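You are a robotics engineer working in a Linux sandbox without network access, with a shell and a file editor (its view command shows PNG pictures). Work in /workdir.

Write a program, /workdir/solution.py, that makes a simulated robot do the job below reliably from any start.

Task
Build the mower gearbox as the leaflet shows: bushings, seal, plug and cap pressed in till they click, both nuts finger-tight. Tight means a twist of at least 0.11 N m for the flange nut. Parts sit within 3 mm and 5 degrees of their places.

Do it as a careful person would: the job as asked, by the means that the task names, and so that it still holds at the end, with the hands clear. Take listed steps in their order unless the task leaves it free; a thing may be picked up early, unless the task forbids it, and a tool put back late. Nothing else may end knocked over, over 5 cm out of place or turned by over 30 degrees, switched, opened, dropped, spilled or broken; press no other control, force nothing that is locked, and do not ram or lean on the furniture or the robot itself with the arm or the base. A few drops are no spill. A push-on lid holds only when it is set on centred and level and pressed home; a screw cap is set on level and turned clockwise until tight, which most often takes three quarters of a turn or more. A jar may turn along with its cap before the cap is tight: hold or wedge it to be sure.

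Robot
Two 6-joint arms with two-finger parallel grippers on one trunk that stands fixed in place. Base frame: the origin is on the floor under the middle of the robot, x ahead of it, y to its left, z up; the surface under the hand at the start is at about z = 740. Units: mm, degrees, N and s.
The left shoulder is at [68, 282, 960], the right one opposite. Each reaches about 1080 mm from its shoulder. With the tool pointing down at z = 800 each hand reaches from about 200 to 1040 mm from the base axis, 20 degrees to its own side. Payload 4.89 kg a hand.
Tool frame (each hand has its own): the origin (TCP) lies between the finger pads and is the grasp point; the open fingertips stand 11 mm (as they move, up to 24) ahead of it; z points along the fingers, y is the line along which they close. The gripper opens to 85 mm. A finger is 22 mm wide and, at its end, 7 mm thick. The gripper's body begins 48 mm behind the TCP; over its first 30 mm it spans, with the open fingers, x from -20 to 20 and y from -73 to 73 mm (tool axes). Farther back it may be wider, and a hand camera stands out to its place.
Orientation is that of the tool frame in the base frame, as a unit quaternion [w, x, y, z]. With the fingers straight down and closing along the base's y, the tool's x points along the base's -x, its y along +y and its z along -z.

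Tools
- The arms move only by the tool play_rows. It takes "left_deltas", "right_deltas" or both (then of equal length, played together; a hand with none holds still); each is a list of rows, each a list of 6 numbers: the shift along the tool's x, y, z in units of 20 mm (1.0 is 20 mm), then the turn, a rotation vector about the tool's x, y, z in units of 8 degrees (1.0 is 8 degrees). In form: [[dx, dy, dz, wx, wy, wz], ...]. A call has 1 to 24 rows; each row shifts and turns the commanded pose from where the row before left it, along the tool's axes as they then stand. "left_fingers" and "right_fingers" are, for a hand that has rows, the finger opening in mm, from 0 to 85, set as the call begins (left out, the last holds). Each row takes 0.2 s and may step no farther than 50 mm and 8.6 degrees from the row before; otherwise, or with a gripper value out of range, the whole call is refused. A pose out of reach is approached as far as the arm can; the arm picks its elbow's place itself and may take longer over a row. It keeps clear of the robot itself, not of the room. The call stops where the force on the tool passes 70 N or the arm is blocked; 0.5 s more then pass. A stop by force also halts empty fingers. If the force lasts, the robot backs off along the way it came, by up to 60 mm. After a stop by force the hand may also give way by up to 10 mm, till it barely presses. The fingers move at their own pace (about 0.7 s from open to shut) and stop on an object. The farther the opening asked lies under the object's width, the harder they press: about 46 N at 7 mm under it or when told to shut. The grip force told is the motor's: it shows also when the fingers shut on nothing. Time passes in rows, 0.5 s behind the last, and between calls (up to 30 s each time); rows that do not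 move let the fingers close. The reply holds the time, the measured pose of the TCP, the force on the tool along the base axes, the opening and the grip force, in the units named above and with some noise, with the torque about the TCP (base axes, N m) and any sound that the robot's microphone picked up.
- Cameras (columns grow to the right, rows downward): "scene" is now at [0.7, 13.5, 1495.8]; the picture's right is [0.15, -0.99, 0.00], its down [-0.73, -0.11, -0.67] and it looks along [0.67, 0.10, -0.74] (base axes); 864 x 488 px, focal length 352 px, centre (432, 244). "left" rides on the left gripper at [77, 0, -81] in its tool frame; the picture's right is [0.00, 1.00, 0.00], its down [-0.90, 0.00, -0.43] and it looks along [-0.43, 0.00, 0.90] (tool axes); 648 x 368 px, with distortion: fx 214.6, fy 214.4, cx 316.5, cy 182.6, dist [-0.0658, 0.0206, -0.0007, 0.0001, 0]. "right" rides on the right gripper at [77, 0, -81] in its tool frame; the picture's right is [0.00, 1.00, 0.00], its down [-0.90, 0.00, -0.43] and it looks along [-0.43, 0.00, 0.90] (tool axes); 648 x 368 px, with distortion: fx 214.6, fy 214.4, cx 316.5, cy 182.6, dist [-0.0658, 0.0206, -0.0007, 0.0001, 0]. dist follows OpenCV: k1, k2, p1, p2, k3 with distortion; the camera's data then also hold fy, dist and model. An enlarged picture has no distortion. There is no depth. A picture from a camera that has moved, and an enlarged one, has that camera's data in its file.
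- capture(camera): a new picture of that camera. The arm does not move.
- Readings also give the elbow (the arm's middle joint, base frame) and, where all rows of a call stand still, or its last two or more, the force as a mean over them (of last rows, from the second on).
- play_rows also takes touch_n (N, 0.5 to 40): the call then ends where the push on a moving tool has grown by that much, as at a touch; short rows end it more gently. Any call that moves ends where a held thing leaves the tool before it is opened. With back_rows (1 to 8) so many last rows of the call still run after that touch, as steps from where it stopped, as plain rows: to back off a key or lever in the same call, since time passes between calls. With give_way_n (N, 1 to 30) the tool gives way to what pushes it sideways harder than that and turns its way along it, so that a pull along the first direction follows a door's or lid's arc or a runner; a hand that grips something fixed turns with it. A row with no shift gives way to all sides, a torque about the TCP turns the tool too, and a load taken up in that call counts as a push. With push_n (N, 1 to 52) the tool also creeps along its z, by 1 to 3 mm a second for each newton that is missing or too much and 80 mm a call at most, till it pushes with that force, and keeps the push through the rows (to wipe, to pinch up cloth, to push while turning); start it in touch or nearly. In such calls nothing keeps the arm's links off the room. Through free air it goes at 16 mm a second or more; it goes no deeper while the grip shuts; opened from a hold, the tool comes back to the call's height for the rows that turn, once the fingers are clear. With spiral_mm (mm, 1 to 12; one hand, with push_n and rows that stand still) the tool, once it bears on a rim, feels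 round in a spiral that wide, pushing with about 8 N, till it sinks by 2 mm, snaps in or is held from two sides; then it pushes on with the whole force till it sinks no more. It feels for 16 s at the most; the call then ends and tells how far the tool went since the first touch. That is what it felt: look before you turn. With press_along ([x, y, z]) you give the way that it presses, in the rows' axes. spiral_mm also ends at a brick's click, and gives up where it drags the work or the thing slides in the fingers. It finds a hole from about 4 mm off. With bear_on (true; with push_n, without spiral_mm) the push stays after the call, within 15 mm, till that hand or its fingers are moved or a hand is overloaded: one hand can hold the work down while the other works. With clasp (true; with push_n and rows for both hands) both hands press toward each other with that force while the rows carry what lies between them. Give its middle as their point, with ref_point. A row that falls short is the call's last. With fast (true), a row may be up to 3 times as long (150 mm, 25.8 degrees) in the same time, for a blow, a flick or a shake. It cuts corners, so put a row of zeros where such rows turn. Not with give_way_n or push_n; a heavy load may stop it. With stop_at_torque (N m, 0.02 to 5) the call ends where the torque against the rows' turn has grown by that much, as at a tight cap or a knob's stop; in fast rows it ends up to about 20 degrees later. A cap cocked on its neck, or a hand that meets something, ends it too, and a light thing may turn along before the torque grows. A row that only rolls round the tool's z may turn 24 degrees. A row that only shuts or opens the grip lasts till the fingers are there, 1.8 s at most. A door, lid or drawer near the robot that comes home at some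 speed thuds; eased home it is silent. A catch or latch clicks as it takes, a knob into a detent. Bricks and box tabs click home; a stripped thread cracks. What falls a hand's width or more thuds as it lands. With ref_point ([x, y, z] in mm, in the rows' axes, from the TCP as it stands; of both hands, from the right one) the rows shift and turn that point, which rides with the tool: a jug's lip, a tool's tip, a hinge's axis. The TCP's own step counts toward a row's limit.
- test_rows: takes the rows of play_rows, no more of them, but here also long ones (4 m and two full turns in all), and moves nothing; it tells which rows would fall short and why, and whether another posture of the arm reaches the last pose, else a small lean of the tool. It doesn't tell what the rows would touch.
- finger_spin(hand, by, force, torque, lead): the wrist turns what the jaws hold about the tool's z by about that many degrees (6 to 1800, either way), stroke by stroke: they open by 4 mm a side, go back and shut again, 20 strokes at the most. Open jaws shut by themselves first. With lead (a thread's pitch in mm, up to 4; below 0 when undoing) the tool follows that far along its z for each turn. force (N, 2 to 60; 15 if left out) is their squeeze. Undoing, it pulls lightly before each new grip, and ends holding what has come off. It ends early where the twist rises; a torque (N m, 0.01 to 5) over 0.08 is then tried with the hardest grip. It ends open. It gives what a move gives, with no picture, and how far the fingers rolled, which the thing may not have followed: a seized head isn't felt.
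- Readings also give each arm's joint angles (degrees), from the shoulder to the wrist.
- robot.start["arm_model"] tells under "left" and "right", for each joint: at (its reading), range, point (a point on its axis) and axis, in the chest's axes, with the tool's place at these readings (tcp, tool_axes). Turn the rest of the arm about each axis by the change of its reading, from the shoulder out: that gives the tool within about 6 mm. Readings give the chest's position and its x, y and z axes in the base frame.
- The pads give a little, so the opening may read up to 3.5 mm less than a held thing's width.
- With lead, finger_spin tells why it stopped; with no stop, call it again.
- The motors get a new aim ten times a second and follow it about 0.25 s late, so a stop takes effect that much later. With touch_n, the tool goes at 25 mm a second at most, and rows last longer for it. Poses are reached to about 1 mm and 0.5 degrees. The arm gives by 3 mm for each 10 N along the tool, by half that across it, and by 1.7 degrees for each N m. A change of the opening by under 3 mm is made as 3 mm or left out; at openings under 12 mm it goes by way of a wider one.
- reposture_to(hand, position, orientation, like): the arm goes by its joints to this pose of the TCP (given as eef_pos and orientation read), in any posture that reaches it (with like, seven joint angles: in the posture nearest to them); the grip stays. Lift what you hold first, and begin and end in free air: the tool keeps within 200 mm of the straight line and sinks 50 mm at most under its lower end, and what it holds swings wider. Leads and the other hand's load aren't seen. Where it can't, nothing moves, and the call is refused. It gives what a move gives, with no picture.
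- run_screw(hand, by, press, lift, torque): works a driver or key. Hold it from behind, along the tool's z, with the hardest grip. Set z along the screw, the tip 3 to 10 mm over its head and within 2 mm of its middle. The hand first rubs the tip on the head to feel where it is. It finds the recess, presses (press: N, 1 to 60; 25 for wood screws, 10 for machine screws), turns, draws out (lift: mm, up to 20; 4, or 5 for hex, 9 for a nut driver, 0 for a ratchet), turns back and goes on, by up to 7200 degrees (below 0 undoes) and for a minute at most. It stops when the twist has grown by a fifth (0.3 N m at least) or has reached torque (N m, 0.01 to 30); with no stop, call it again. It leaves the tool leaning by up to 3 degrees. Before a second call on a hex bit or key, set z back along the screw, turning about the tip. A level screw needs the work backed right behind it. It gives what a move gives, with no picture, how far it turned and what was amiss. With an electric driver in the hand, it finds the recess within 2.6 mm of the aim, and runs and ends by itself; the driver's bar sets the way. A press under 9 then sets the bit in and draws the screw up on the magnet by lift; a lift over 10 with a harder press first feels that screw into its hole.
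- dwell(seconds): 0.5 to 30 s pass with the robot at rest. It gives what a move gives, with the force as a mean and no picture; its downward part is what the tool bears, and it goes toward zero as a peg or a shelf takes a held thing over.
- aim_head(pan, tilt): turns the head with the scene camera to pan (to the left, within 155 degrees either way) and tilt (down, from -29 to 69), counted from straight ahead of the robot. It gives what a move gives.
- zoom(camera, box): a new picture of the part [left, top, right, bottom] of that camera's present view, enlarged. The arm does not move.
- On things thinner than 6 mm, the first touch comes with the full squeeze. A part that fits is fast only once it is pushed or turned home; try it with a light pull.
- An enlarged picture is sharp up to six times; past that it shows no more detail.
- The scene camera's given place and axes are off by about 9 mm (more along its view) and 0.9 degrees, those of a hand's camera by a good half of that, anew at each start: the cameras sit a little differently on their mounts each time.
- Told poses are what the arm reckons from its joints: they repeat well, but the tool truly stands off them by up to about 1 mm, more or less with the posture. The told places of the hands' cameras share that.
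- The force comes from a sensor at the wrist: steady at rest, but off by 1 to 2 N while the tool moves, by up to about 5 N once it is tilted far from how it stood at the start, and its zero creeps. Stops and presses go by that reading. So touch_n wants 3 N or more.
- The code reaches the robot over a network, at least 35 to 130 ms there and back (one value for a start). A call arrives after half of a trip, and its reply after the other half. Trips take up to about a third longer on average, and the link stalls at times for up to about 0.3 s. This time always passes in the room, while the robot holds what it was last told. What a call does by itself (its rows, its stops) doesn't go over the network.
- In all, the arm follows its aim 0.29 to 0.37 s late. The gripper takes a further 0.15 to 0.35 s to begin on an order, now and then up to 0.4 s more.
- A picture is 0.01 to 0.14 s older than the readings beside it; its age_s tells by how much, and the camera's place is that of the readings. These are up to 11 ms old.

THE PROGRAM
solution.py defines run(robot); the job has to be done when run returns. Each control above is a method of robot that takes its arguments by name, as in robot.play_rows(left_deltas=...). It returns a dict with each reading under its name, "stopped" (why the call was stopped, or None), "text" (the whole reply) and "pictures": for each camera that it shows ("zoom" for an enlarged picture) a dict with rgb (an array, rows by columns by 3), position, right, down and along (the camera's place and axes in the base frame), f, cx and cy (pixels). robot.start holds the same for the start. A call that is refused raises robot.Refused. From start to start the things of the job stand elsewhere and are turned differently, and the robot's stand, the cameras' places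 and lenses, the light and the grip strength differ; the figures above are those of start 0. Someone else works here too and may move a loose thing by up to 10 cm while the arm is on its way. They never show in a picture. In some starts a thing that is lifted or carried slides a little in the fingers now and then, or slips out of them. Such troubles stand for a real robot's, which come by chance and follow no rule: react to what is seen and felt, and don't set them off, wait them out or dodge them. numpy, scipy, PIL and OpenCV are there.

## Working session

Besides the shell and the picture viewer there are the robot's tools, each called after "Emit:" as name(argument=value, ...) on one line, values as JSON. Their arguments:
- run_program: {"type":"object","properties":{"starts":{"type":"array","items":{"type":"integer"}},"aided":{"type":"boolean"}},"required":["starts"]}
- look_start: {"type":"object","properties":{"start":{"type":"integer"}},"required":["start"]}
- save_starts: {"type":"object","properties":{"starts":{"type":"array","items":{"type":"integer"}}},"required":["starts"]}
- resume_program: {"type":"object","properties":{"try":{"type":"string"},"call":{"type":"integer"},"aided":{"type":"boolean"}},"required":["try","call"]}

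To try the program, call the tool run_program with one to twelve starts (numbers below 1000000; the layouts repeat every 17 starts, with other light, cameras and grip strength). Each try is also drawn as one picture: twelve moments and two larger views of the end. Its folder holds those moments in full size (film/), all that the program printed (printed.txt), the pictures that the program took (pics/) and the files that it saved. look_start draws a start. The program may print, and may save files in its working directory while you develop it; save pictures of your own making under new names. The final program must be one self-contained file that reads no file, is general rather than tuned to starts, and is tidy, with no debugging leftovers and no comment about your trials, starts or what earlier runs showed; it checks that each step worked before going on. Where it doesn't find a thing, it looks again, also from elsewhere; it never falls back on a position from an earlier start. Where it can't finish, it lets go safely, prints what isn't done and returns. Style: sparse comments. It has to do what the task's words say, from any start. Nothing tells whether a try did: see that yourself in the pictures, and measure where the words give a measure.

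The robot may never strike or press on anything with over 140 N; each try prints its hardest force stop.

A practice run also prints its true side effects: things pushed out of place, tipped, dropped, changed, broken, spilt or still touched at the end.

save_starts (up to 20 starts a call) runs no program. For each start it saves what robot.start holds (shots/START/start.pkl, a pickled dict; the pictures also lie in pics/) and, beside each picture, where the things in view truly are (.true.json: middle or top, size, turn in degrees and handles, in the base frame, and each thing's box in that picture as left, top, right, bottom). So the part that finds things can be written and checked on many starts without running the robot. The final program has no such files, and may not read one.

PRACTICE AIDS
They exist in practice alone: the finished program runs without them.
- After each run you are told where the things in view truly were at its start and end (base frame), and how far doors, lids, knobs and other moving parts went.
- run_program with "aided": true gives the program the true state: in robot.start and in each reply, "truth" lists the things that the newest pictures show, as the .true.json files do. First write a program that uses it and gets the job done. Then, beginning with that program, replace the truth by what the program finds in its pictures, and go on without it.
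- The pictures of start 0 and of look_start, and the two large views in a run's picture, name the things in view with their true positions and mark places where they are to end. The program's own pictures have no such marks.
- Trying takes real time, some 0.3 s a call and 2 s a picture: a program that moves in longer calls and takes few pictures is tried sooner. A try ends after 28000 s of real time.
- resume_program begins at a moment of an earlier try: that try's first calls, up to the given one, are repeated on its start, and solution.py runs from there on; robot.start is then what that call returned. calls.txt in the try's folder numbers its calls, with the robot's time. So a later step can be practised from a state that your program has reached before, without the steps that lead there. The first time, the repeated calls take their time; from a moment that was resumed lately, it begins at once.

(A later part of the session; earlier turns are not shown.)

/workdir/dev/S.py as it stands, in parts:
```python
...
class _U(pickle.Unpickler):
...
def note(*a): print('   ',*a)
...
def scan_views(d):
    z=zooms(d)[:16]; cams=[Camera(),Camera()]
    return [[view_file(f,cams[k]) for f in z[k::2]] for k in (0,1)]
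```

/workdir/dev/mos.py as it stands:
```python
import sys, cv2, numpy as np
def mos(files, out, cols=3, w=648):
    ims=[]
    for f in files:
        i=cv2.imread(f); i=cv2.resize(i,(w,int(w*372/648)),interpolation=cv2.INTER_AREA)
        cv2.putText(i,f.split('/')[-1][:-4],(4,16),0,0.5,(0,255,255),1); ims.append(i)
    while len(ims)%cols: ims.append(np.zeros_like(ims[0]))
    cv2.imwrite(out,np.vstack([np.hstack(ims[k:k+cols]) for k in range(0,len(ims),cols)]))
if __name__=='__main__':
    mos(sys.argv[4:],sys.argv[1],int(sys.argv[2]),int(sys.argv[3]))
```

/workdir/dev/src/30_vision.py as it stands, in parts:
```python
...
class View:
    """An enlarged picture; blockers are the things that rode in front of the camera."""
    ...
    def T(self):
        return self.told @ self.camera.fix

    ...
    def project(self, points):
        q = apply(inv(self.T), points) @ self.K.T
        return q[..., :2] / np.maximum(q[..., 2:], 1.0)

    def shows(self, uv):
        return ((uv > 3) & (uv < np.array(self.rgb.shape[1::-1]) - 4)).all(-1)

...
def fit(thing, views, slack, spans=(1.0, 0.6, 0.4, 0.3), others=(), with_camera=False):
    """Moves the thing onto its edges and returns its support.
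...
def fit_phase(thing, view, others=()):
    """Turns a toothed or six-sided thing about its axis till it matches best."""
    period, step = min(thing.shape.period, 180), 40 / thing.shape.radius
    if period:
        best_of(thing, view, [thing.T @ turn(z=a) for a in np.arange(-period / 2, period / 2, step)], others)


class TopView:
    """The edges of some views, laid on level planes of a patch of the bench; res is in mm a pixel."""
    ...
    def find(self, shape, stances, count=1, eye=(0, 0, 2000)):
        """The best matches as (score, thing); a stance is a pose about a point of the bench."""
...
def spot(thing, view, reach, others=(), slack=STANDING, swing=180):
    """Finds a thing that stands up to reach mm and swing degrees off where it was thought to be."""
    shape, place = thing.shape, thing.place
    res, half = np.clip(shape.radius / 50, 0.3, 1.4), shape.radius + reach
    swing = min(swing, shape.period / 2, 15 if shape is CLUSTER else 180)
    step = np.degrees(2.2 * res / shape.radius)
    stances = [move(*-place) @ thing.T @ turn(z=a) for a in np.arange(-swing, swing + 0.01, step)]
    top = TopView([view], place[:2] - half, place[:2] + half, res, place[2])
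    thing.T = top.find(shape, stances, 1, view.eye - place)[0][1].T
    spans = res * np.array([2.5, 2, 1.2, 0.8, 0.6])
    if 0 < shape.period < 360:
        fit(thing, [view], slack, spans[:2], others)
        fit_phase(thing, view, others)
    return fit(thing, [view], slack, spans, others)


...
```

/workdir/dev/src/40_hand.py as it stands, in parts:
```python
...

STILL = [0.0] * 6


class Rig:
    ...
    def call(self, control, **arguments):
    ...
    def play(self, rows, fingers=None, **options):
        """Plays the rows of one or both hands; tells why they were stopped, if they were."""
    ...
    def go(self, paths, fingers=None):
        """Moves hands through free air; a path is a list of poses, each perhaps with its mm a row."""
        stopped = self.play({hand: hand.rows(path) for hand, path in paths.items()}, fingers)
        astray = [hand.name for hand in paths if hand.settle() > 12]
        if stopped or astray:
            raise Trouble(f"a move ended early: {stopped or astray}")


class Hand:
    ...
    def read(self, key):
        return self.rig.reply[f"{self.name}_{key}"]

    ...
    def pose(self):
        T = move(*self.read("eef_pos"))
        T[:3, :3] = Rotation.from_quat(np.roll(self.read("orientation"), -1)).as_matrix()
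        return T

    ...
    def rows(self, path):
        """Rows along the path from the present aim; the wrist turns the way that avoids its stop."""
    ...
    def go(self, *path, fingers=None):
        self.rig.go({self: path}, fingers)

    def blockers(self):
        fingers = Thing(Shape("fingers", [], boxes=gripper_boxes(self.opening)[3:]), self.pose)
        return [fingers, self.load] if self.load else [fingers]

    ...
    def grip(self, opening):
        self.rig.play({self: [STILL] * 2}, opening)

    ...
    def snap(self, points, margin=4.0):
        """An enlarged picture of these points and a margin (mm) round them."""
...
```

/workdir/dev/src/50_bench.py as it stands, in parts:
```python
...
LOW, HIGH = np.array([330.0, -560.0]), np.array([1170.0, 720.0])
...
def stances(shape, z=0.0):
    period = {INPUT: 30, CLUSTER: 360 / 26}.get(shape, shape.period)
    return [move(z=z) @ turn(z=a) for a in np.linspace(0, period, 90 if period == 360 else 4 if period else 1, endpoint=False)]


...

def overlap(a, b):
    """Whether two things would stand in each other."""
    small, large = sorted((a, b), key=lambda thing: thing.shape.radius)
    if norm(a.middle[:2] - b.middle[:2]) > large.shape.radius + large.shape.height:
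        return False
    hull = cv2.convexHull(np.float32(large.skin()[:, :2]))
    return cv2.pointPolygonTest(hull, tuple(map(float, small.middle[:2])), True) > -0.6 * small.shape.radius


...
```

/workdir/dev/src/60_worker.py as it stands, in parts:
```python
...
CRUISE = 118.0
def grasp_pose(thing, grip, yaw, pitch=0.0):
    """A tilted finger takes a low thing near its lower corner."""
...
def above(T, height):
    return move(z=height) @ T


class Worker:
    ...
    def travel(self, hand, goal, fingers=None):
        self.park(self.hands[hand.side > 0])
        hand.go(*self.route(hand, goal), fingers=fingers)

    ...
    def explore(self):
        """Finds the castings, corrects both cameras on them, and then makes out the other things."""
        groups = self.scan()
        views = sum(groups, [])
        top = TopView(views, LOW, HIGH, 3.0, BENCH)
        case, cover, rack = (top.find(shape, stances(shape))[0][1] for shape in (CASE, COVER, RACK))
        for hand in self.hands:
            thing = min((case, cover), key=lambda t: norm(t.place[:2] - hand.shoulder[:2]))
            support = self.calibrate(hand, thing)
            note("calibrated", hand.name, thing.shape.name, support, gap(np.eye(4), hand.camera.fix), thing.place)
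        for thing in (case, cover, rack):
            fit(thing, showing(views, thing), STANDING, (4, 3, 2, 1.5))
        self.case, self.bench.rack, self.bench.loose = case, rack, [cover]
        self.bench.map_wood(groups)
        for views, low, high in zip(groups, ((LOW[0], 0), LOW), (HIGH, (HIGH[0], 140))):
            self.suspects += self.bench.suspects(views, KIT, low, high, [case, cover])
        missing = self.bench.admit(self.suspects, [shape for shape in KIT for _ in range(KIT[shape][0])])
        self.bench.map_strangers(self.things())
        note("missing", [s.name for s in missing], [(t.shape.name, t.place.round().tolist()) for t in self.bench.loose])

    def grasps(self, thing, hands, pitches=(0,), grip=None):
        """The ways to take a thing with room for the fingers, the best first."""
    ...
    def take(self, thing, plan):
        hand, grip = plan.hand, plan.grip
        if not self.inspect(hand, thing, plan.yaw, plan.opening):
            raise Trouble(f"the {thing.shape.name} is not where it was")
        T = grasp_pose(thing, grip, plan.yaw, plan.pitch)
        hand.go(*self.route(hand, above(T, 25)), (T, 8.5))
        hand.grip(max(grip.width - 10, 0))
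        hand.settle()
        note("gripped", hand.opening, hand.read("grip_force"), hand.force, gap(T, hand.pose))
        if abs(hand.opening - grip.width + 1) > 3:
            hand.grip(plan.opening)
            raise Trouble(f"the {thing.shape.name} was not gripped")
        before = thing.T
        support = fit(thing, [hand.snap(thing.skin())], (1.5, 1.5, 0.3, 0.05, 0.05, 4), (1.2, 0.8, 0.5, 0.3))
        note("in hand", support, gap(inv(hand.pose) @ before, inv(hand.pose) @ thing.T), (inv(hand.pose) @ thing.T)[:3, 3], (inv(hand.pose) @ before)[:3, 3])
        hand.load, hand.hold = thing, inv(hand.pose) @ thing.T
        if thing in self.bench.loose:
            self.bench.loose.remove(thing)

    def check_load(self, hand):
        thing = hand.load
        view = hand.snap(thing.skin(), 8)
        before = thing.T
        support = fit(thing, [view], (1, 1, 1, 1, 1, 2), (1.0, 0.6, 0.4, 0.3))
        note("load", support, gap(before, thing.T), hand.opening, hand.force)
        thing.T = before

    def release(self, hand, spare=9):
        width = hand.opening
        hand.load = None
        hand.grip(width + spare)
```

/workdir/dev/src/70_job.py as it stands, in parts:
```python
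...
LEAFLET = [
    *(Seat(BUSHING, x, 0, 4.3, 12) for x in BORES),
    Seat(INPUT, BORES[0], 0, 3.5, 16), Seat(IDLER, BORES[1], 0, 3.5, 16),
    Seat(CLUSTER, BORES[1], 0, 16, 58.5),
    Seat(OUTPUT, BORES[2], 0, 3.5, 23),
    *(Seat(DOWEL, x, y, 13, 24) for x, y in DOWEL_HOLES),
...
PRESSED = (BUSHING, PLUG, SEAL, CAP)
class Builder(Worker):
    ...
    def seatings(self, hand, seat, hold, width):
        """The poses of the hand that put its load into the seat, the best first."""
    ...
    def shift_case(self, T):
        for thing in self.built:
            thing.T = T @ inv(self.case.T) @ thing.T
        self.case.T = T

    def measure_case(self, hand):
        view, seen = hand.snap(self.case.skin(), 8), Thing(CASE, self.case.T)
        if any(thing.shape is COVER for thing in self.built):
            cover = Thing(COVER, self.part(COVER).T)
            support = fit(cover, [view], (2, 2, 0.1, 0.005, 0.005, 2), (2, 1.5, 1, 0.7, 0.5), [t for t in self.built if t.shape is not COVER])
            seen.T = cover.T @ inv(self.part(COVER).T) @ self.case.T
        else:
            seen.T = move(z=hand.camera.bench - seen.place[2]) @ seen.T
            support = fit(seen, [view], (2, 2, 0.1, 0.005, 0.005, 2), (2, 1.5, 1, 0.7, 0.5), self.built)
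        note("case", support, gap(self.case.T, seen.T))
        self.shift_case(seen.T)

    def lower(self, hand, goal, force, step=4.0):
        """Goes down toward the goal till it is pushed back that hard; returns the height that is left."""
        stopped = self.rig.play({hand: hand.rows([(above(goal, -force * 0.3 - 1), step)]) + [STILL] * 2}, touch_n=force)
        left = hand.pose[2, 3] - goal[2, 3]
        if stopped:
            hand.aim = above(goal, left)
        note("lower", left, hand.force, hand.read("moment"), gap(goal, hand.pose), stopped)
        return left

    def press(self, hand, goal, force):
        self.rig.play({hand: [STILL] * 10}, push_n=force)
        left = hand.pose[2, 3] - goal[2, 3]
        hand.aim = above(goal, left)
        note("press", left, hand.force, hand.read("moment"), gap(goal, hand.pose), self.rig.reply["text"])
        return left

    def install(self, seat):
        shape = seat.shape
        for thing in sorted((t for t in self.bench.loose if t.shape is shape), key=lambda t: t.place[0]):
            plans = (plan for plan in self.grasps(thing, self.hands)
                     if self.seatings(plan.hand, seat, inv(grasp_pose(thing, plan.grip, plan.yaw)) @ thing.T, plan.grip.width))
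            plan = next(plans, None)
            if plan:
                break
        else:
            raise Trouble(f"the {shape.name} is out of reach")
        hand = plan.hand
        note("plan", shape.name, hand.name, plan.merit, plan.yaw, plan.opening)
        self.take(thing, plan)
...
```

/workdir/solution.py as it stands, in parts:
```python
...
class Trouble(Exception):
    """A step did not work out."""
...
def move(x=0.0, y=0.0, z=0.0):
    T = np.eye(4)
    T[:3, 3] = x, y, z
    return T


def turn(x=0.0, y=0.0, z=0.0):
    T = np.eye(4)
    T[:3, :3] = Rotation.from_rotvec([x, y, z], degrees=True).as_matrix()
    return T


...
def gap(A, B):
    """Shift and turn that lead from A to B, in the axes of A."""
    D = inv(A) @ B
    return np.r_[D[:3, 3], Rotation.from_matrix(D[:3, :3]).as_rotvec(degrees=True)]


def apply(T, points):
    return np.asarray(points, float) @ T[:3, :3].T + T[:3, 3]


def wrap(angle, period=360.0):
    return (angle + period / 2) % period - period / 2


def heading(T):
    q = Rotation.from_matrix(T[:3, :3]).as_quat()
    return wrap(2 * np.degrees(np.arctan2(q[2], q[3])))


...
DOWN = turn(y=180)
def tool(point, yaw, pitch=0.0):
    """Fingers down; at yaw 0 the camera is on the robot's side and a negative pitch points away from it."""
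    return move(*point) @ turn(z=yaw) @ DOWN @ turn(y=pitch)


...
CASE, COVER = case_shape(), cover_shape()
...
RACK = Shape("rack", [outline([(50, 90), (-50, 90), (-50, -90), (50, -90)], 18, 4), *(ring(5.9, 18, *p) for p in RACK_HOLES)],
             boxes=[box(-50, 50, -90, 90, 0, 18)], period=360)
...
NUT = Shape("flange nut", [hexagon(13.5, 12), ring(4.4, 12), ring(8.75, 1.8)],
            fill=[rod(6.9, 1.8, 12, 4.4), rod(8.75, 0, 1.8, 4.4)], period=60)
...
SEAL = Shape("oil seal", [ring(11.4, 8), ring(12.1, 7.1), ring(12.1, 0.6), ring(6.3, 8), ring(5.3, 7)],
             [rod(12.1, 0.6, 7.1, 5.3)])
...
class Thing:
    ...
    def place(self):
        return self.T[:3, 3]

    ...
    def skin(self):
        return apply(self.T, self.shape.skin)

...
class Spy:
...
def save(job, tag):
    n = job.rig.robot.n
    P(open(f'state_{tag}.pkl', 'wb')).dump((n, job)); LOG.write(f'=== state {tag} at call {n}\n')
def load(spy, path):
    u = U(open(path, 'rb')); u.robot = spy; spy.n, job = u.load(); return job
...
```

```bash
cd /workdir; python3 - <<'E'
import re
p='dev/src/40_hand.py'; s=open(p).read()
s=s.replace("stopped = self.play({hand: hand.rows(path) for hand, path in paths.items()}, fingers)","stopped = self.play({hand: hand.rows([*path, None]) for hand, path in paths.items()}, fingers)")
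s=s.replace('STILL = [0.0] * 6\n','STILL = [0.0] * 6\nSTIFFNESS = 2.5\n')
open(p,'w').write(s)

p='dev/src/30_vision.py'; s=open(p).read()
s=s.replace('''    if 0 < shape.period < 360:
        fit(thing, [view], slack, spans[:2], others)
        fit_phase(thing, view, others)
''','''    fit(thing, [view], slack, spans[:3], others)
    fit_phase(thing, view, others)
''')
s=s.replace('''    """Turns a toothed or six-sided thing about its axis till it matches best."""
    period, step = min(thing.shape.period, 180), 40 / thing.shape.radius
''','''    """Turns a toothed or six-sided thing about its axis, or a casting end for end, till it matches best."""
    period = thing.shape.period
    step = 180 if period == 360 else 40 / thing.shape.radius
''')
open(p,'w').write(s)

p='dev/src/60_worker.py'; s=open(p).read()
s=s.replace('''        case, cover, rack = (top.find(shape, stances(shape))[0][1] for shape in (CASE, COVER, RACK))
''','''        case, cover, rack = (make_out(top, views, shape)[0] for shape in (CASE, COVER, RACK))
''')
a=s.index("        before = thing.T\n        support = fit(thing, [hand.snap(thing.skin())]")
s=s[:a]+'''        hand.load, hand.hold = thing, inv(hand.pose) @ thing.T
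        hand.hold[1, 3] -= apply(hand.hold, (grip.x, 0, grip.tip))[1]
        if grip.every:
            hand.hold = hand.hold @ turn(z=wrap(heading(hand.pose @ DOWN) - heading(thing.T) - grip.phase, grip.every))
        if thing in self.bench.loose:
            self.bench.loose.remove(thing)

    def measure_load(self, hand):
        """Sees how the load sits in the fingers now."""
        thing = hand.load
        view = hand.snap(thing.skin(), 8)
        view.blockers.remove(thing)
        seen, free = Thing(thing.shape, thing.T), Thing(thing.shape, thing.T)
        support = fit(seen, [view], (1.5, 1.5, 1.5, 0.005, 0.005, 3), (1.5, 1.2, 0.8, 0.5, 0.3))
        other = fit(free, [view], (1.5, 1.5, 1.5, 2, 2, 3), (1.5, 1.2, 0.8, 0.5, 0.3))
        note("load", support, gap(thing.T, seen.T), other, gap(thing.T, free.T), "hold", (inv(hand.pose) @ seen.T)[:3, 3], hand.force)
        show("load", view, [seen])
        if support > 0.55:
            thing.T = seen.T
            hand.hold = inv(hand.pose) @ thing.T

    def release(self, hand, spare=9):
        width = hand.opening
        hand.load = None
        hand.grip(width + spare)
'''
open(p,'w').write(s)

p='dev/src/50_bench.py'; s=open(p).read()
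s=s.replace('''def overlap(a, b):''','''def make_out(top, views, shape):
    """The places where a large thing may stand, the likeliest first."""
    def merit(hit):
        own = [view for view in views if view.shows(view.project(hit[1].middle))]
        return hit[0] + max([spot(Thing(shape, hit[1].T), view, 20, slack=(3, 3, 6, 0.3, 0.3, 3), swing=4) for view in own] + [0])

    return [thing for _, thing in sorted(top.find(shape, stances(shape), 5), key=merit, reverse=True)]


def overlap(a, b):''')
open(p,'w').write(s)

p='dev/src/70_job.py'; s=open(p).read()
a=s.index("    def measure_case(self, hand):")
s=s[:a]+'''    def measure_case(self, hand):
        view = hand.snap(self.case.skin(), 8)
        casting = next((thing for thing in self.built if thing.shape is COVER), self.case)
        seen = Thing(casting.shape, casting.T)
        support = fit(seen, [view], (2, 2, 1.5, 0.005, 0.005, 2), (3, 2, 1.5, 1, 0.7, 0.5), [t for t in self.built if t is not casting])
        note("case", support, gap(casting.T, seen.T), seen.place)
        show("case", view, [seen], [t for t in self.built if t is not casting])
        if support > 0.5:
            self.shift_case(seen.T @ inv(casting.T) @ self.case.T)

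    def lower(self, hand, goal, force, step=3.0):
        """Goes down toward the goal till it is pushed back that hard; returns the height that is left."""
        path = [(above(goal, -force / STIFFNESS - 2), step), None, None]
        stopped = self.rig.play({hand: hand.rows(path)}, touch_n=force)
        left = hand.pose[2, 3] - goal[2, 3]
        if stopped:
            hand.aim = above(goal, left)
        note("lower", left, hand.read("moment"), gap(goal, hand.pose))
        return left

    def press(self, hand, goal, force, **options):
        self.rig.play({hand: [STILL] * 12}, push_n=force, **options)
        left = hand.pose[2, 3] - goal[2, 3]
        hand.aim = hand.pose @ move(z=hand.read("ft_force")[2] / STIFFNESS)
        note("press", left, hand.read("moment"), gap(goal, hand.pose))
        return left

    def install(self, seat):
        shape = seat.shape
        for thing in sorted((t for t in self.bench.loose if t.shape is shape), key=lambda t: t.place[0]):
            plans = (plan for plan in self.grasps(thing, self.hands)
                     if self.seatings(plan.hand, seat, inv(grasp_pose(thing, plan.grip, plan.yaw)) @ thing.T, plan.grip.width))
            plan = next(plans, None)
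            if plan:
                break
        else:
            raise Trouble(f"the {shape.name} is out of reach")
        hand = plan.hand
        note("plan", shape.name, hand.name, plan.merit, plan.yaw, plan.opening)
        self.take(thing, plan)
        yaw = self.seatings(hand, seat, hand.hold, plan.grip.width)[0]

        def seated():
            return self.case.T @ move(seat.x, seat.y, seat.z) @ turn(z=yaw) @ inv(hand.hold)

        self.travel(hand, above(seated(), CRUISE - seat.z) @ move(x=-150 if shape is COVER else -35))
        self.measure_load(hand)
        self.measure_case(hand)
        goal = seated()
        hand.go(above(goal, CRUISE - seat.z), (above(goal, seat.entry - seat.z + 16), 25), (above(goal, seat.entry - seat.z + 4), 6))
        note("over", gap(goal, hand.pose))
        left = self.lower(hand, goal, 6 if shape is NUT else 8)
        if shape is NUT:
            for _ in range(5):
                reply = self.rig.call("finger_spin", hand=hand.name, by=1800, force=20, torque=0.16, lead=1.25)
                note("spin", hand.pose[2, 3] - goal[2, 3])
                hand.aim = hand.pose
                if reply["stopped"]:
                    break
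        elif left > (6 if shape in PRESSED else 2):
            self.press(hand, goal, 12, spiral_mm=3)
            hand.go((hand.pose, 4))
        self.release(hand)
        self.built.append(thing)
        if shape in PRESSED:
            top = tool(apply(self.case.T, (seat.x, seat.y, seat.z + shape.height)), heading(goal @ DOWN)) @ move(z=-23.6)
            hand.go((above(top, max(left, 0) + 6), 8))
            hand.grip(12.5 if shape is SEAL else 0)
            self.lower(hand, top, 4)
            self.press(hand, top, 50)
            hand.go((above(top, 10), 10))
        hand.go((above(hand.aim, goal[2, 3] - hand.aim[2, 3] + CRUISE - seat.z), 20), above(goal, CRUISE - seat.z) @ move(x=-35))
        self.measure_case(hand)
        want = self.case.T @ move(seat.x, seat.y, seat.z)
        thing.T = want @ turn(z=heading(inv(want) @ thing.T))
        view = hand.snap(thing.skin(), 6)
        others = [self.case, *self.built]
        fit(thing, [view], (0.3, 0.3, 2, 0.3, 0.3, 3), (2, 1.5, 1), others)
        fit_phase(thing, view, others)
        support = fit(thing, [view], (0.3, 0.3, 2, 0.3, 0.3, 3), (1, 0.6, 0.4), others)
        note("verify", support, gap(want, thing.T), wrap(yaw))
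        show("verify", view, [thing], others)
        thing.T = want @ turn(z=heading(inv(want) @ thing.T))
'''
open(p,'w').write(s)
E
cat > dev/tail_phys.py <<'E'
exec(open('/workdir/dev/opts.py').read()) if os.path.exists('/workdir/dev/opts.py') else None
def run(robot):
    spy = Spy(robot)
    if RESUME: job = load(spy, RESUME[0]); first = RESUME[1]
    else: job = Builder(spy); job.explore(); first = 0
    for k, seat in enumerate(LEAFLET):
        if k < first: continue
        save(job, k)
        if k == LAST: break
        try: job.install(seat)
        except Trouble as t: print(k, t); note('TROUBLE', t); break
E
cat > dev/build.py <<'E'
import sys,glob
def source(*tails):
    s=''.join(open(f).read() for f in sorted(glob.glob('/workdir/dev/src/*.py')))
    return s+''.join(('\n'+t+'\n') if '=' in t else open('/workdir/dev/'+t+'.py').read() for t in tails)
if __name__=='__main__':
    s=source(*sys.argv[1:]); compile(s,'solution.py','exec')
    open('/workdir/solution.py','w').write(s); print(len(s.splitlines()),'lines')
E
sed -i 1d dev/tail_phys.py; sed -i '1i RESUME, LAST = None, 99' dev/tail_phys.py
cat >> dev/S.py <<'E'
def show(*a): pass
def load_view(f):
    d=_U(open(f,'rb')).load(); T=d['told']; K=d['K']
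    p=dict(rgb=cv2.imdecode(d['png'],1)[...,::-1].copy(),position=T[:3,3],right=T[:3,0],down=T[:3,1],along=T[:3,2],f=K[0,0],cx=K[0,2],cy=K[1,2])
    return View(p,d['camera'],d['blockers']),d['things'],d['others']
E
cat > /tmp/t8.py <<'E'
exec(open('/workdir/dev/S.py').read())
for d in ['runs/011_start5','runs/011_start7']:
    views=sum(scan_views(d),[]); top=TopView(views,LOW,HIGH,3,740); t0=time.time()
    for sh in (CASE,COVER,RACK): print(sh.name,[(t.place[:2],round(heading(t.T))) for t in make_out(top,views,sh)[:2]])
    print(time.time()-t0)
E
python3 /tmp/t8.py; python3 dev/build.py devhooks tail_phys "RESUME=('/workdir/runs/011_start7/state_0.pkl',0); LAST=7"
```

```text
case [(array([696.,  46.]), -92), (array([972., -92.]), -92)]
cover [(array([507.,   7.]), -80), (array([957., -92.]), -92)]
rack [(array([798., 268.]), 0), (array([798., 325.]), 4)]
1.601747989654541
case [(array([636.,  76.]), -96), (array([915.,  34.]), -88)]
cover [(array([ 801., -242.]), -176), (array([ 762., -245.]), -172)]
rack [(array([750., 316.]), 0), (array([750., 259.]), 0)]
1.7733418941497803
1228 lines
```

Emit:
resume_program(try="011_start7", call=47)

```text
start 7: the program ran to its end; ended at 274 s after 115 calls; force stops 0; side effects: none; picture: runs/013_start7/film.png
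truly, at the start (base frame, mm): gear case middle [637.0, 73.0, 775.0], turned -95.0 degrees; input shaft middle [795.0, 498.0, 786.0], turned -50.0 degrees; idler shaft middle [775.0, 315.0, 773.0], turned -90.0 degrees; cluster gear middle [501.0, 56.0, 756.0], turned 168.0 degrees; output gear middle [530.0, 241.0, 784.0], turned 3.0 degrees; dowel pin middle [739.0, 75.0, 750.0], turned -166.0 degrees; dowel pin middle [604.0, 303.0, 750.0], turned 33.0 degrees; gear cover middle [806.0, -241.0, 762.0], turned -174.0 degrees; drive pulley middle [618.0, 453.0, 747.0], turned 128.0 degrees; bronze bushing middle [754.0, 179.0, 746.0], turned -12.0 degrees; bronze bushing middle [764.0, 38.0, 746.0], turned 135.0 degrees; bronze bushing middle [548.0, 152.0, 746.0], turned -175.0 degrees; flange nut middle [621.0, -99.0, 746.0], turned -122.0 degrees; flange nut middle [660.0, -285.0, 746.0], turned -83.0 degrees; oil seal middle [574.0, -71.0, 744.0], turned -106.0 degrees; vent plug middle [843.0, 145.0, 749.0], turned 37.0 degrees
truly, at the end (base frame, mm): gear case middle [636.0, 76.0, 775.0], turned -95.0 degrees; input shaft middle [640.0, 120.0, 789.0], turned -172.0 degrees; idler shaft middle [637.0, 83.0, 770.0], turned 174.0 degrees; cluster gear middle [637.0, 83.0, 772.0], turned 107.0 degrees; output gear middle [633.0, 45.0, 787.0], turned -77.0 degrees; dowel pin middle [739.0, 75.0, 750.0], turned -166.0 degrees; gear cover middle [806.0, -241.0, 762.0], turned -174.0 degrees; drive pulley middle [618.0, 453.0, 747.0], turned 128.0 degrees; bronze bushing middle [633.0, 45.0, 750.0], turned 56.0 degrees; bronze bushing middle [640.0, 121.0, 750.0], turned 102.0 degrees; flange nut middle [621.0, -99.0, 746.0], turned -122.0 degrees; flange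 nut middle [660.0, -285.0, 746.0], turned -83.0 degrees; oil seal middle [574.0, -71.0, 744.0], turned -106.0 degrees; vent plug middle [843.0, 145.0, 749.0], turned 37.0 degrees; push cap middle [826.0, 204.0, 746.0], turned -109.0 degrees; airbox cover middle [690.0, -630.0, 857.0], turned -90.0 degrees
```

```bash
cd /workdir; cut -c1-220 runs/013_start7/log.txt | grep -v " view " | head -150
```

```text
=== state 0 at call 47
      plan bushing left 15.53 345.00 40
#48 t=64.8 r=16  right=20 [400.1, -520.4, 1010.2] F[-0.1, -0.3, -0.3] w85.3 
#49 t=68.1 r=28  left=12 left_fingers=40.0 [619.6, 131.6, 896.8] F[-0.4, 0.5, 0.1] w39.7 
      inspect bushing 0.98 [0.08 0.4  0.  ] 0.76
#51 t=71.5 r=40  left=12 [549.4, 153.7, 769.9] F[-0.1, -0.4, 0.6] w39.7 
#52 t=73.2 r=49  left=2 left_fingers=12.0 [549.4, 153.7, 770.0] F[-0.4, -0.3, 0.5] w21.5 
      gripped 21.50 37.60 [-0.3  -0.44  0.61] [-0.23  0.38 -0.42  0.03  0.23  0.17]
#53 t=77.3 r=73  left=16 [638.2, 83.3, 887.0] F[-0.3, 0.7, -0.6] w21.5 
      load 0.20 [ 1.06 -0.28 -1.94  0.    0.   -0.  ] 0.22 [ 0.01 -0.28 -1.47 -1.01  3.73 -0.02] hold [-0.99  0.01 32.73] [-0.3  0.7 -0.6]
      case 0.95 [-0.63 -0.47  0.03  0.    0.    0.11] [637.34  73.65 738.39]
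#56 t=80.0 r=91  left=8 [641.7, 118.7, 785.3] F[0.4, -0.4, 0.6] w21.5 
      over [  0.54   0.18 -11.81  -0.02  -0.07  -0.18]
#57 t=81.5 r=101  touch_n=8 left=8 [641.5, 118.6, 781.5] F[-0.1, 0.1, 0.2] w21.5 stopped in row 4 (left hand): TOUCH
      lower 8.01 [-0.01, -0.05, 0.04] [ 0.4  -0.01 -8.01 -0.02 -0.07 -0.18]
#58 t=86.4 r=137  push_n=12 spiral_mm=3 left=12 [639.9, 117.2, 775.5] F[-0.9, -0.6, 2.0] w21.2 the left tool went since the first touch: [-1.7, -1.3, -6.3] | stopped in row 12 (left hand): it sank and bears again, or is 
      press 2.01 [0.04, -0.01, 0.0] [-1.16 -1.46 -2.01  0.2  -0.48 -0.18]
#59 t=87.6 r=144  left=2 [639.8, 117.2, 775.5] F[-0.2, -0.4, 0.3] w21.2 
#60 t=89.2 r=151  left=2 left_fingers=30.2 [639.8, 117.2, 775.5] F[0.2, -0.2, -0.1] w30.4 
#61 t=90.8 r=156  left=4 [642.3, 118.2, 792.0] F[-0.1, -0.2, -0.3] w30.4 
#62 t=92.3 r=161  left=2 left_fingers=0.0 [642.1, 118.2, 792.0] F[0.5, 0.0, -0.7] w0.0 
#63 t=94.2 r=169  touch_n=4 left=8 [642.1, 118.5, 780.2] F[-0.6, -0.1, 0.5] w0.0 stopped in row 6 (left hand): TOUCH
      lower 2.21 [0.0, -0.1, 0.02] [ 0.1   0.62 -2.21 -0.24  0.09 -0.18]
#64 t=97.4 r=193  push_n=50 left=12 [642.0, 118.6, 778.7] F[-12.4, 5.3, 50.0] w0.0 heard: snap
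      press 0.71 [0.14, 0.51, 0.01] [ 0.19  0.51 -0.71 -0.24  0.09 -0.18]
#65 t=99.0 r=201  left=4 [641.1, 118.3, 785.9] F[-0.1, 0.6, -0.8] w0.0 
#66 t=101.3 r=210  left=8 [638.2, 83.3, 886.8] F[-0.2, 0.7, 0.2] w0.0 
      case 0.94 [-1.16 -0.16  0.33  0.    0.    0.08] [637.29  74.82 738.72]
      verify 0.92 [ 0.55  0.12 -1.69  0.    0.1  15.18] 15.00
=== state 1 at call 68
      plan bushing left 12.17 315.00 40
#69 t=104.2 r=221  left=8 left_fingers=40.0 [805.3, 125.8, 897.9] F[-0.3, -0.1, 0.1] w40.0 
      inspect bushing 0.96 [ 0.27 -0.65 -0.02] 0.29
#71 t=107.6 r=233  left=12 [754.7, 179.0, 770.2] F[-0.3, 0.0, 0.7] w40.0 
#72 t=109.3 r=241  left=2 left_fingers=12.0 [754.7, 179.0, 770.1] F[-0.4, 0.1, 0.5] w22.0 
      gripped 22.00 36.90 [0.06 0.02 0.6 ] [-0.56  0.06 -0.53 -0.11  0.04  0.03]
#73 t=112.6 r=255  left=12 [634.2, 46.7, 887.7] F[-0.2, 0.6, -0.4] w22.0 
      load 0.87 [ 0.7   1.05 -1.41  0.    0.   -0.  ] 0.88 [ 0.16  1.59 -0.6   0.81  1.03  0.01] hold [ 0.77  1.22 32.33] [-0.2  0.6 -0.4]
      case 0.95 [-0.12 -0.03  0.04 -0.    0.   -0.02] [637.27  74.94 738.77]
#76 t=115.3 r=271  left=8 [636.7, 81.2, 787.2] F[0.3, -0.7, 0.1] w22.0 
      over [ -0.01   0.17 -11.81   0.11  -0.04   0.02]
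#77 t=117.1 r=280  touch_n=8 left=8 [636.7, 80.7, 780.0] F[-0.1, -0.2, -0.9] w22.0 stopped in row 6 (left hand): TOUCH
      lower 4.61 [0.04, -0.03, 0.01] [-0.52  0.2  -4.61  0.11 -0.04  0.02]
#78 t=118.7 r=286  left=2 left_fingers=31.0 [636.6, 80.7, 780.1] F[0.2, -0.2, -0.8] w30.7 
#79 t=120.1 r=290  left=3 [637.9, 82.4, 788.9] F[0.1, 0.4, -0.4] w30.7 
#80 t=121.9 r=296  left=2 left_fingers=0.0 [638.2, 81.5, 788.8] F[-0.6, 0.0, -0.4] w0.0 
#81 t=123.7 r=305  touch_n=4 left=7 [638.4, 82.2, 779.8] F[-0.1, -0.4, 1.2] w0.0 stopped in row 6 (left hand): TOUCH
      lower 1.43 [0.05, 0.0, 0.0] [ 0.33  0.47 -1.43  0.    0.    0.02]
#82 t=126.9 r=322  push_n=50 left=12 [637.9, 82.0, 778.7] F[-12.6, 6.0, 49.5] w0.0 heard: snap
      press 0.33 [0.15, 0.38, -0.03] [ 0.09 -0.01 -0.33 -0.16  0.01  0.02]
#83 t=128.5 r=329  left=4 [638.1, 82.0, 785.6] F[-0.3, -0.3, -0.2] w0.0 
#84 t=130.8 r=335  left=8 [633.8, 46.6, 889.1] F[0.0, 0.9, -0.3] w0.0 
      case 0.95 [-0.7   0.19  0.1  -0.    0.   -0.03] [637.53  75.62 738.86]
      verify 0.93 [ 0.85  0.01 -3.2   0.04  0.12 44.98] 45.00
=== state 2 at call 86
      plan bushing left 12.90 345.00 40
#87 t=134.6 r=350  left=12 left_fingers=40.0 [835.1, 17.2, 895.8] F[-0.9, 0.5, -0.3] w40.0 
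      inspect bushing 0.96 [0.13 0.92 0.35] 0.34
#89 t=137.9 r=363  left=12 [764.7, 38.6, 770.6] F[-0.1, 0.1, 0.8] w40.0 
#90 t=139.7 r=371  left=2 left_fingers=12.0 [764.7, 38.6, 770.6] F[0.1, 0.1, 0.6] w22.0 
      gripped 22.00 37.20 [0.   0.02 0.84] [-0.63 -0.17 -1.03  0.14  0.21  0.06]
#91 t=143.8 r=391  left=16 [630.7, 8.7, 887.8] F[0.1, 0.4, 0.1] w22.0 
      load 0.27 [ 0.86  0.37 -1.24  0.   -0.   -0.  ] 0.25 [ 0.56  0.24 -1.2  -0.68  0.91 -0.01] hold [-0.22  0.6  32.65] [0.1 0.4 0.1]
      case 0.96 [-0.05 -0.28  0.12  0.   -0.   -0.  ] [637.25  75.7  738.98]
#94 t=146.5 r=407  left=8 [634.8, 44.6, 786.6] F[-0.2, 0.4, 0.3] w22.0 
      over [  0.48   0.32 -11.91  -0.13   0.11  -0.05]
#95 t=148.0 r=416  touch_n=8 left=8 [635.0, 44.3, 782.8] F[-0.2, -0.5, 1.2] w22.0 stopped in row 5 (left hand): TOUCH
      lower 8.11 [0.06, 0.02, 0.01] [ 0.19  0.56 -8.11 -0.13  0.11 -0.05]
#96 t=154.1 r=459  push_n=12 spiral_mm=3 left=12 [633.3, 42.1, 775.7] F[0.2, -0.1, 2.0] w22.0 the left tool went since the first touch: [-1.6, -2.4, -7.0] | stopped in row 12 (left hand): it sank and bears again, or is h
      press 1.01 [0.07, 0.05, 0.03] [-2.19 -0.92 -1.02  0.21  0.42 -0.05]
#97 t=155.4 r=469  left=2 [633.3, 42.1, 775.8] F[0.4, -0.1, 0.8] w22.0 
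#98 t=156.7 r=476  left=2 left_fingers=31.0 [633.3, 42.1, 775.8] F[0.2, -0.3, 0.2] w30.7 
#99 t=158.3 r=481  left=4 [634.6, 45.0, 792.5] F[-0.3, -0.1, -0.6] w30.7 
#100 t=160.1 r=488  left=2 left_fingers=0.0 [634.6, 44.9, 792.5] F[-0.1, -0.2, -0.7] w0.0 
#101 t=162.0 r=499  touch_n=4 left=8 [635.1, 44.8, 780.1] F[-0.4, -0.5, 1.1] w0.0 stopped in row 7 (left hand): TOUCH
      lower 1.52 [0.09, -0.05, 0.02] [ 0.03  0.69 -1.52  0.08  0.08 -0.05]
#102 t=165.2 r=524  push_n=50 left=12 [634.8, 44.8, 778.7] F[-12.8, 6.9, 49.0] w0.0 heard: snap
      press 0.12 [0.15, 0.29, 0.01] [ 0.01  0.39 -0.12 -0.08  0.08 -0.05]
#103 t=166.8 r=535  left=4 [635.2, 44.8, 785.9] F[0.5, 0.1, -0.3] w0.0 
#104 t=169.2 r=544  left=8 [630.9, 9.6, 888.2] F[0.3, 0.0, 0.0] w0.0 
      case 0.96 [ 0.33  0.09 -0.24 -0.    0.   -0.  ] [637.31  75.36 738.74]
      verify 0.95 [ 0.52  0.11 -1.19 -0.07  0.04 15.05] 15.00
=== state 3 at call 106
      plan input shaft left 13.40 22.50 33
#107 t=173.8 r=560  left=17 left_fingers=33.0 [866.4, 524.6, 935.7] F[-0.3, -0.6, -0.3] w32.8 
      inspect input shaft 0.87 [-0.03 -0.24 -0.01] 0.52
#109 t=177.3 r=572  left=12 [796.1, 499.0, 795.0] F[0.0, 0.1, -0.3] w32.8 
#110 t=179.1 r=579  left=2 left_fingers=5.0 [796.0, 499.0, 795.2] F[0.1, 0.6, 0.6] w14.8 
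      gripped 14.80 34.60 [0.09 0.43 0.27] [-0.12  0.21 -0.01 -0.04  0.22  0.13]
#111 t=184.1 r=601  left=21 [636.4, 85.2, 911.3] F[0.3, 0.8, -0.9] w14.8 
      load 0.19 [-0.19 -0.34  0.36 -0.    0.    0.48] 0.19 [ 0.44 -0.17 -0.02  0.04 -0.46  0.34] hold [ 0.27 -0.15 55.65] [ 0.3  0.8 -0.9]
      case 0.94 [-0.15  0.12  0.55  0.   -0.    0.11] [637.45  75.5  739.29]
#114 t=186.8 r=615  left=8 [641.4, 120.3, 815.8] F[-0.9, -0.3, -0.5] w14.8 
      over [  0.15  -0.06 -17.01  -0.08   0.27  -0.03]
#115 t=188.4 r=622  touch_n=8 left=10 [641.6, 120.3, 811.5] F[-0.1, 0.0, 1.0] w14.8 stopped in row 5 (left hand): TOUCH
      lower 12.71 [0.0, -0.01, 0.02] [  0.17   0.14 -12.71  -0.08   0.27  -0.03]
#116 t=194.6 r=660  push_n=12 spiral_mm=3 left=12 [639.1, 117.8, 798.0] F[-0.2, 0.7, 1.6] w14.8 the left tool went since the first touch: [-2.4, -2.5, -13.6] | stopped in row 12 (left hand): it sank and bears again, or i
      press -0.79 [-0.01, 0.03, 0.01] [-2.71 -2.    0.78  0.3   0.   -0.2 ]
#117 t=195.8 r=666  left=2 [639.3, 117.9, 798.7] F[0.3, 0.4, -0.5] w14.8 
#118 t=197.4 r=672  left=2 left_fingers=23.8 [639.3, 117.9, 798.8] F[0.1, 0.3, 0.2] w23.5 
#119 t=199.8 r=681  left=8 [636.7, 85.3, 913.6] F[0.1, 0.4, 0.1] w23.5 
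      case 0.92 [-0.43 -0.87 -0.34  0.    0.    0.3 ] [636.63  76.01 738.95]
      verify 0.75 [  0.39   0.18  -0.01  -0.02  -0.07 -77.38] -45.00
=== state 4 at call 121
      plan idler shaft left 13.75 0.00 27.90
#122 t=203.8 r=694  left=14 left_fingers=27.9 [850.5, 314.0, 942.8] F[-0.2, 0.0, -0.4] w27.5 
      inspect idler shaft 0.98 [ 0.06 -0.06  0.01] 0.75
#124 t=206.9 r=705  left=11 [776.9, 315.5, 798.6] F[-0.7, 0.2, 1.0] w27.5 
#125 t=208.7 r=712  left=2 left_fingers=0.0 [777.0, 315.2, 798.6] F[-0.2, -1.3, 0.9] w9.9 
      gripped 9.90 42.80 [-0.21 -0.79  0.82] [-0.94 -0.74  0.51  0.    0.    0.34]
#126 t=213.6 r=735  left=20 [633.9, 46.9, 909.8] F[0.3, -0.2, -0.7] w9.9 
      load 0.08 [ 0.33 -0.08 -0.22  0.    0.    0.  ] 0.16 [ 0.05 -0.97  0.19 -1.01 -0.09 -0.  ] hold [ 0.62 -0.08 53.61] [ 0.3 -0.2 -0.7]
      case 0.94 [ 0.21  0.03  0.16 -0.    0.    0.01] [636.64  75.8  739.11]
#129 t=216.3 r=749  left=8 [637.7, 81.3, 812.3] F[0.3, 0.3, 0.5] w9.9 
      over [ -0.48   0.6  -16.3   -0.15   0.33  -0.25]
#130 t=217.8 r=758  touch_n=8 left=10 [637.8, 81.4, 809.2] F[0.1, -0.3, 1.3] w9.9 stopped in row 5 (left hand): TOUCH
      lower 13.20 [0.02, -0.02, 0.01] [ -0.37   0.69 -13.2   -0.15   0.33  -0.25]
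#131 t=223.3 r=795  push_n=12 spiral_mm=3 left=12 [635.1, 79.9, 795.6] F[0.4, -0.5, 2.0] w9.9 the left tool went since the first touch: [-2.5, -1.4, -13.4] | stopped in row 12 (left hand): it sank and bears again, or is 
      press -0.40 [0.08, 0.04, 0.01] [-2.11 -1.86  0.4   0.01  0.16 -0.25]
#132 t=224.5 r=803  left=2 [635.3, 80.0, 796.4] F[0.6, -0.1, 0.4] w9.9 
#133 t=226.1 r=808  left=2 left_fingers=18.9 [635.3, 80.0, 796.4] F[0.3, -0.1, 0.7] w18.3 
#134 t=228.5 r=815  left=8 [634.2, 46.8, 910.6] F[0.1, 0.6, 0.2] w18.3 
      case 0.95 [-0.15 -0.53 -0.14  0.    0.    0.04] [636.13  76.   738.97]
      verify 0.98 [-0.06  0.16 -0.31 -0.1   0.01  0.25] 0.00
=== state 5 at call 136
      plan cluster gear left 15.06 325.38 44.70
#137 t=231.5 r=825  left=9 left_fingers=44.7 [562.3, 12.7, 918.4] F[0.6, 0.5, 0.2] w44.4 
      inspect cluster gear 0.91 [0.16 0.07 0.2 ] 1.89
#139 t=235.1 r=835  left=11 [502.5, 57.6, 778.4] F[-0.2, -0.5, 1.1] w44.4 
#140 t=236.8 r=843  left=2 left_fingers=16.7 [502.5, 57.6, 778.4] F[-0.5, -0.5, 0.7] w26.7 
      gripped 26.70 41.60 [-0.44 -0.6   0.97] [-0.06  0.63 -0.4  -0.2   0.16  0.25]
#141 t=240.9 r=857  left=16 [638.3, 48.8, 896.2] F[-0.5, 0.1, -1.8] w26.7 
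      load 0.07 [-0.27 -0.15  0.29  0.   -0.    0.44] 0.08 [-0.11 -0.5   0.27 -0.75 -0.33  0.53] hold [-0.27 -0.27 38.7 ] [-0.5  0.1 -1.8]
      case 0.93 [-0.08 -0.06  0.01  0.   -0.    0.06] [636.07  76.09 738.98]
#144 t=243.2 r=866  left=6 [636.4, 82.3, 840.4] F[0.1, -0.3, -1.1] w26.7 
      over [ -0.56  -0.04 -46.43   0.03  -0.17  -0.15]
#145 t=247.6 r=891  touch_n=8 left=20 [636.2, 82.2, 794.4] F[-1.1, -0.4, 1.0] w26.7 stopped in row 19 (left hand): TOUCH
      lower 0.42 [-0.03, -0.01, 0.0] [-0.79 -0.4  -0.43  0.12 -0.25 -0.15]
#146 t=249.2 r=899  left=2 left_fingers=35.7 [636.2, 82.2, 794.4] F[0.0, 0.2, 0.5] w36.0 
#147 t=251.6 r=903  left=8 [637.9, 47.9, 895.7] F[0.2, 0.3, -0.2] w36.0 
      case 0.94 [-0.27  0.32 -0.    0.   -0.   -0.07] [636.41  76.33 738.98]
      verify 0.91 [ -0.71   0.31   0.59  -0.09   0.1  112.2 ] 111.87
=== state 6 at call 149
      plan output gear left 15.96 355.38 27.90
#150 t=255.3 r=913  left=12 left_fingers=27.9 [604.6, 233.4, 935.0] F[0.3, -0.2, -0.3] w28.1 
      inspect output gear 0.97 [0.71 0.24 0.23] 0.73
#152 t=258.5 r=920  left=11 [530.4, 242.3, 815.3] F[0.3, 0.4, 0.2] w28.1 
#153 t=260.1 r=924  left=2 left_fingers=0.0 [530.4, 242.2, 815.3] F[0.1, -0.9, 0.0] w9.9 
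      gripped 9.90 42.60 [ 0.16 -0.5   0.36] [ 0.31 -0.06  0.03  0.35  0.22 -0.03]
#154 t=264.1 r=938  left=16 [636.7, 10.7, 932.2] F[-0.5, 0.3, -2.3] w9.9 
```

```bash
cd /workdir; cut -c1-220 runs/013_start7/log.txt | grep -v " view " | tail -n +151; grep "spiral_mm" runs/013_start7/log.txt | head -1; python3 dev/mos.py /tmp/a.png 3 600 runs/013_start7/v/*load.jpg  runs/013_start7/v/01[79]*.jpg
```

```text
      load 0.05 [ 0.09  0.01 -0.13 -0.    0.    1.24] 0.07 [ 0.64 -0.01  0.21 -0.22 -0.86  1.53] hold [-0.67  0.35 76.  ] [-0.5  0.3 -2.3]
      case 0.92 [-0.2   0.03 -0.04  0.   -0.    0.03] [636.46  76.52 738.93]
#157 t=266.8 r=948  left=8 [634.3, 45.8, 842.2] F[0.4, 0.1, -1.4] w9.9 
      over [ -0.09   0.14 -23.91  -0.04   0.12   0.14]
#158 t=269.9 r=965  touch_n=8 left=12 [633.4, 45.4, 818.2] F[-0.3, -0.6, -1.6] w9.9 stopped in row 11 (left hand): TOUCH
      lower -0.10 [-0.03, -0.02, -0.01] [-0.49 -0.64  0.1   0.04  0.05  0.14]
#159 t=271.4 r=972  left=2 left_fingers=18.9 [633.3, 45.4, 818.2] F[-0.2, -0.7, 0.5] w19.1 
#160 t=273.8 r=979  left=8 [636.9, 10.4, 932.5] F[0.4, 0.7, -0.2] w19.1 
      case 0.94 [-0.1   0.08 -0.01  0.    0.    0.  ] [636.55  76.62 738.92]
      verify 0.83 [-0.23  0.19  0.6  -0.02  0.03 25.16] 24.37
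=== state 7 at call 162
#58 t=86.4 r=137  push_n=12 spiral_mm=3 left=12 [639.9, 117.2, 775.5] F[-0.9, -0.6, 2.0] w21.2 the left tool went since the first touch: [-1.7, -1.3, -6.3] | stopped in row 12 (left hand): it sank and bears again, or is held from two sides; the commanded pose is now the measured one
```

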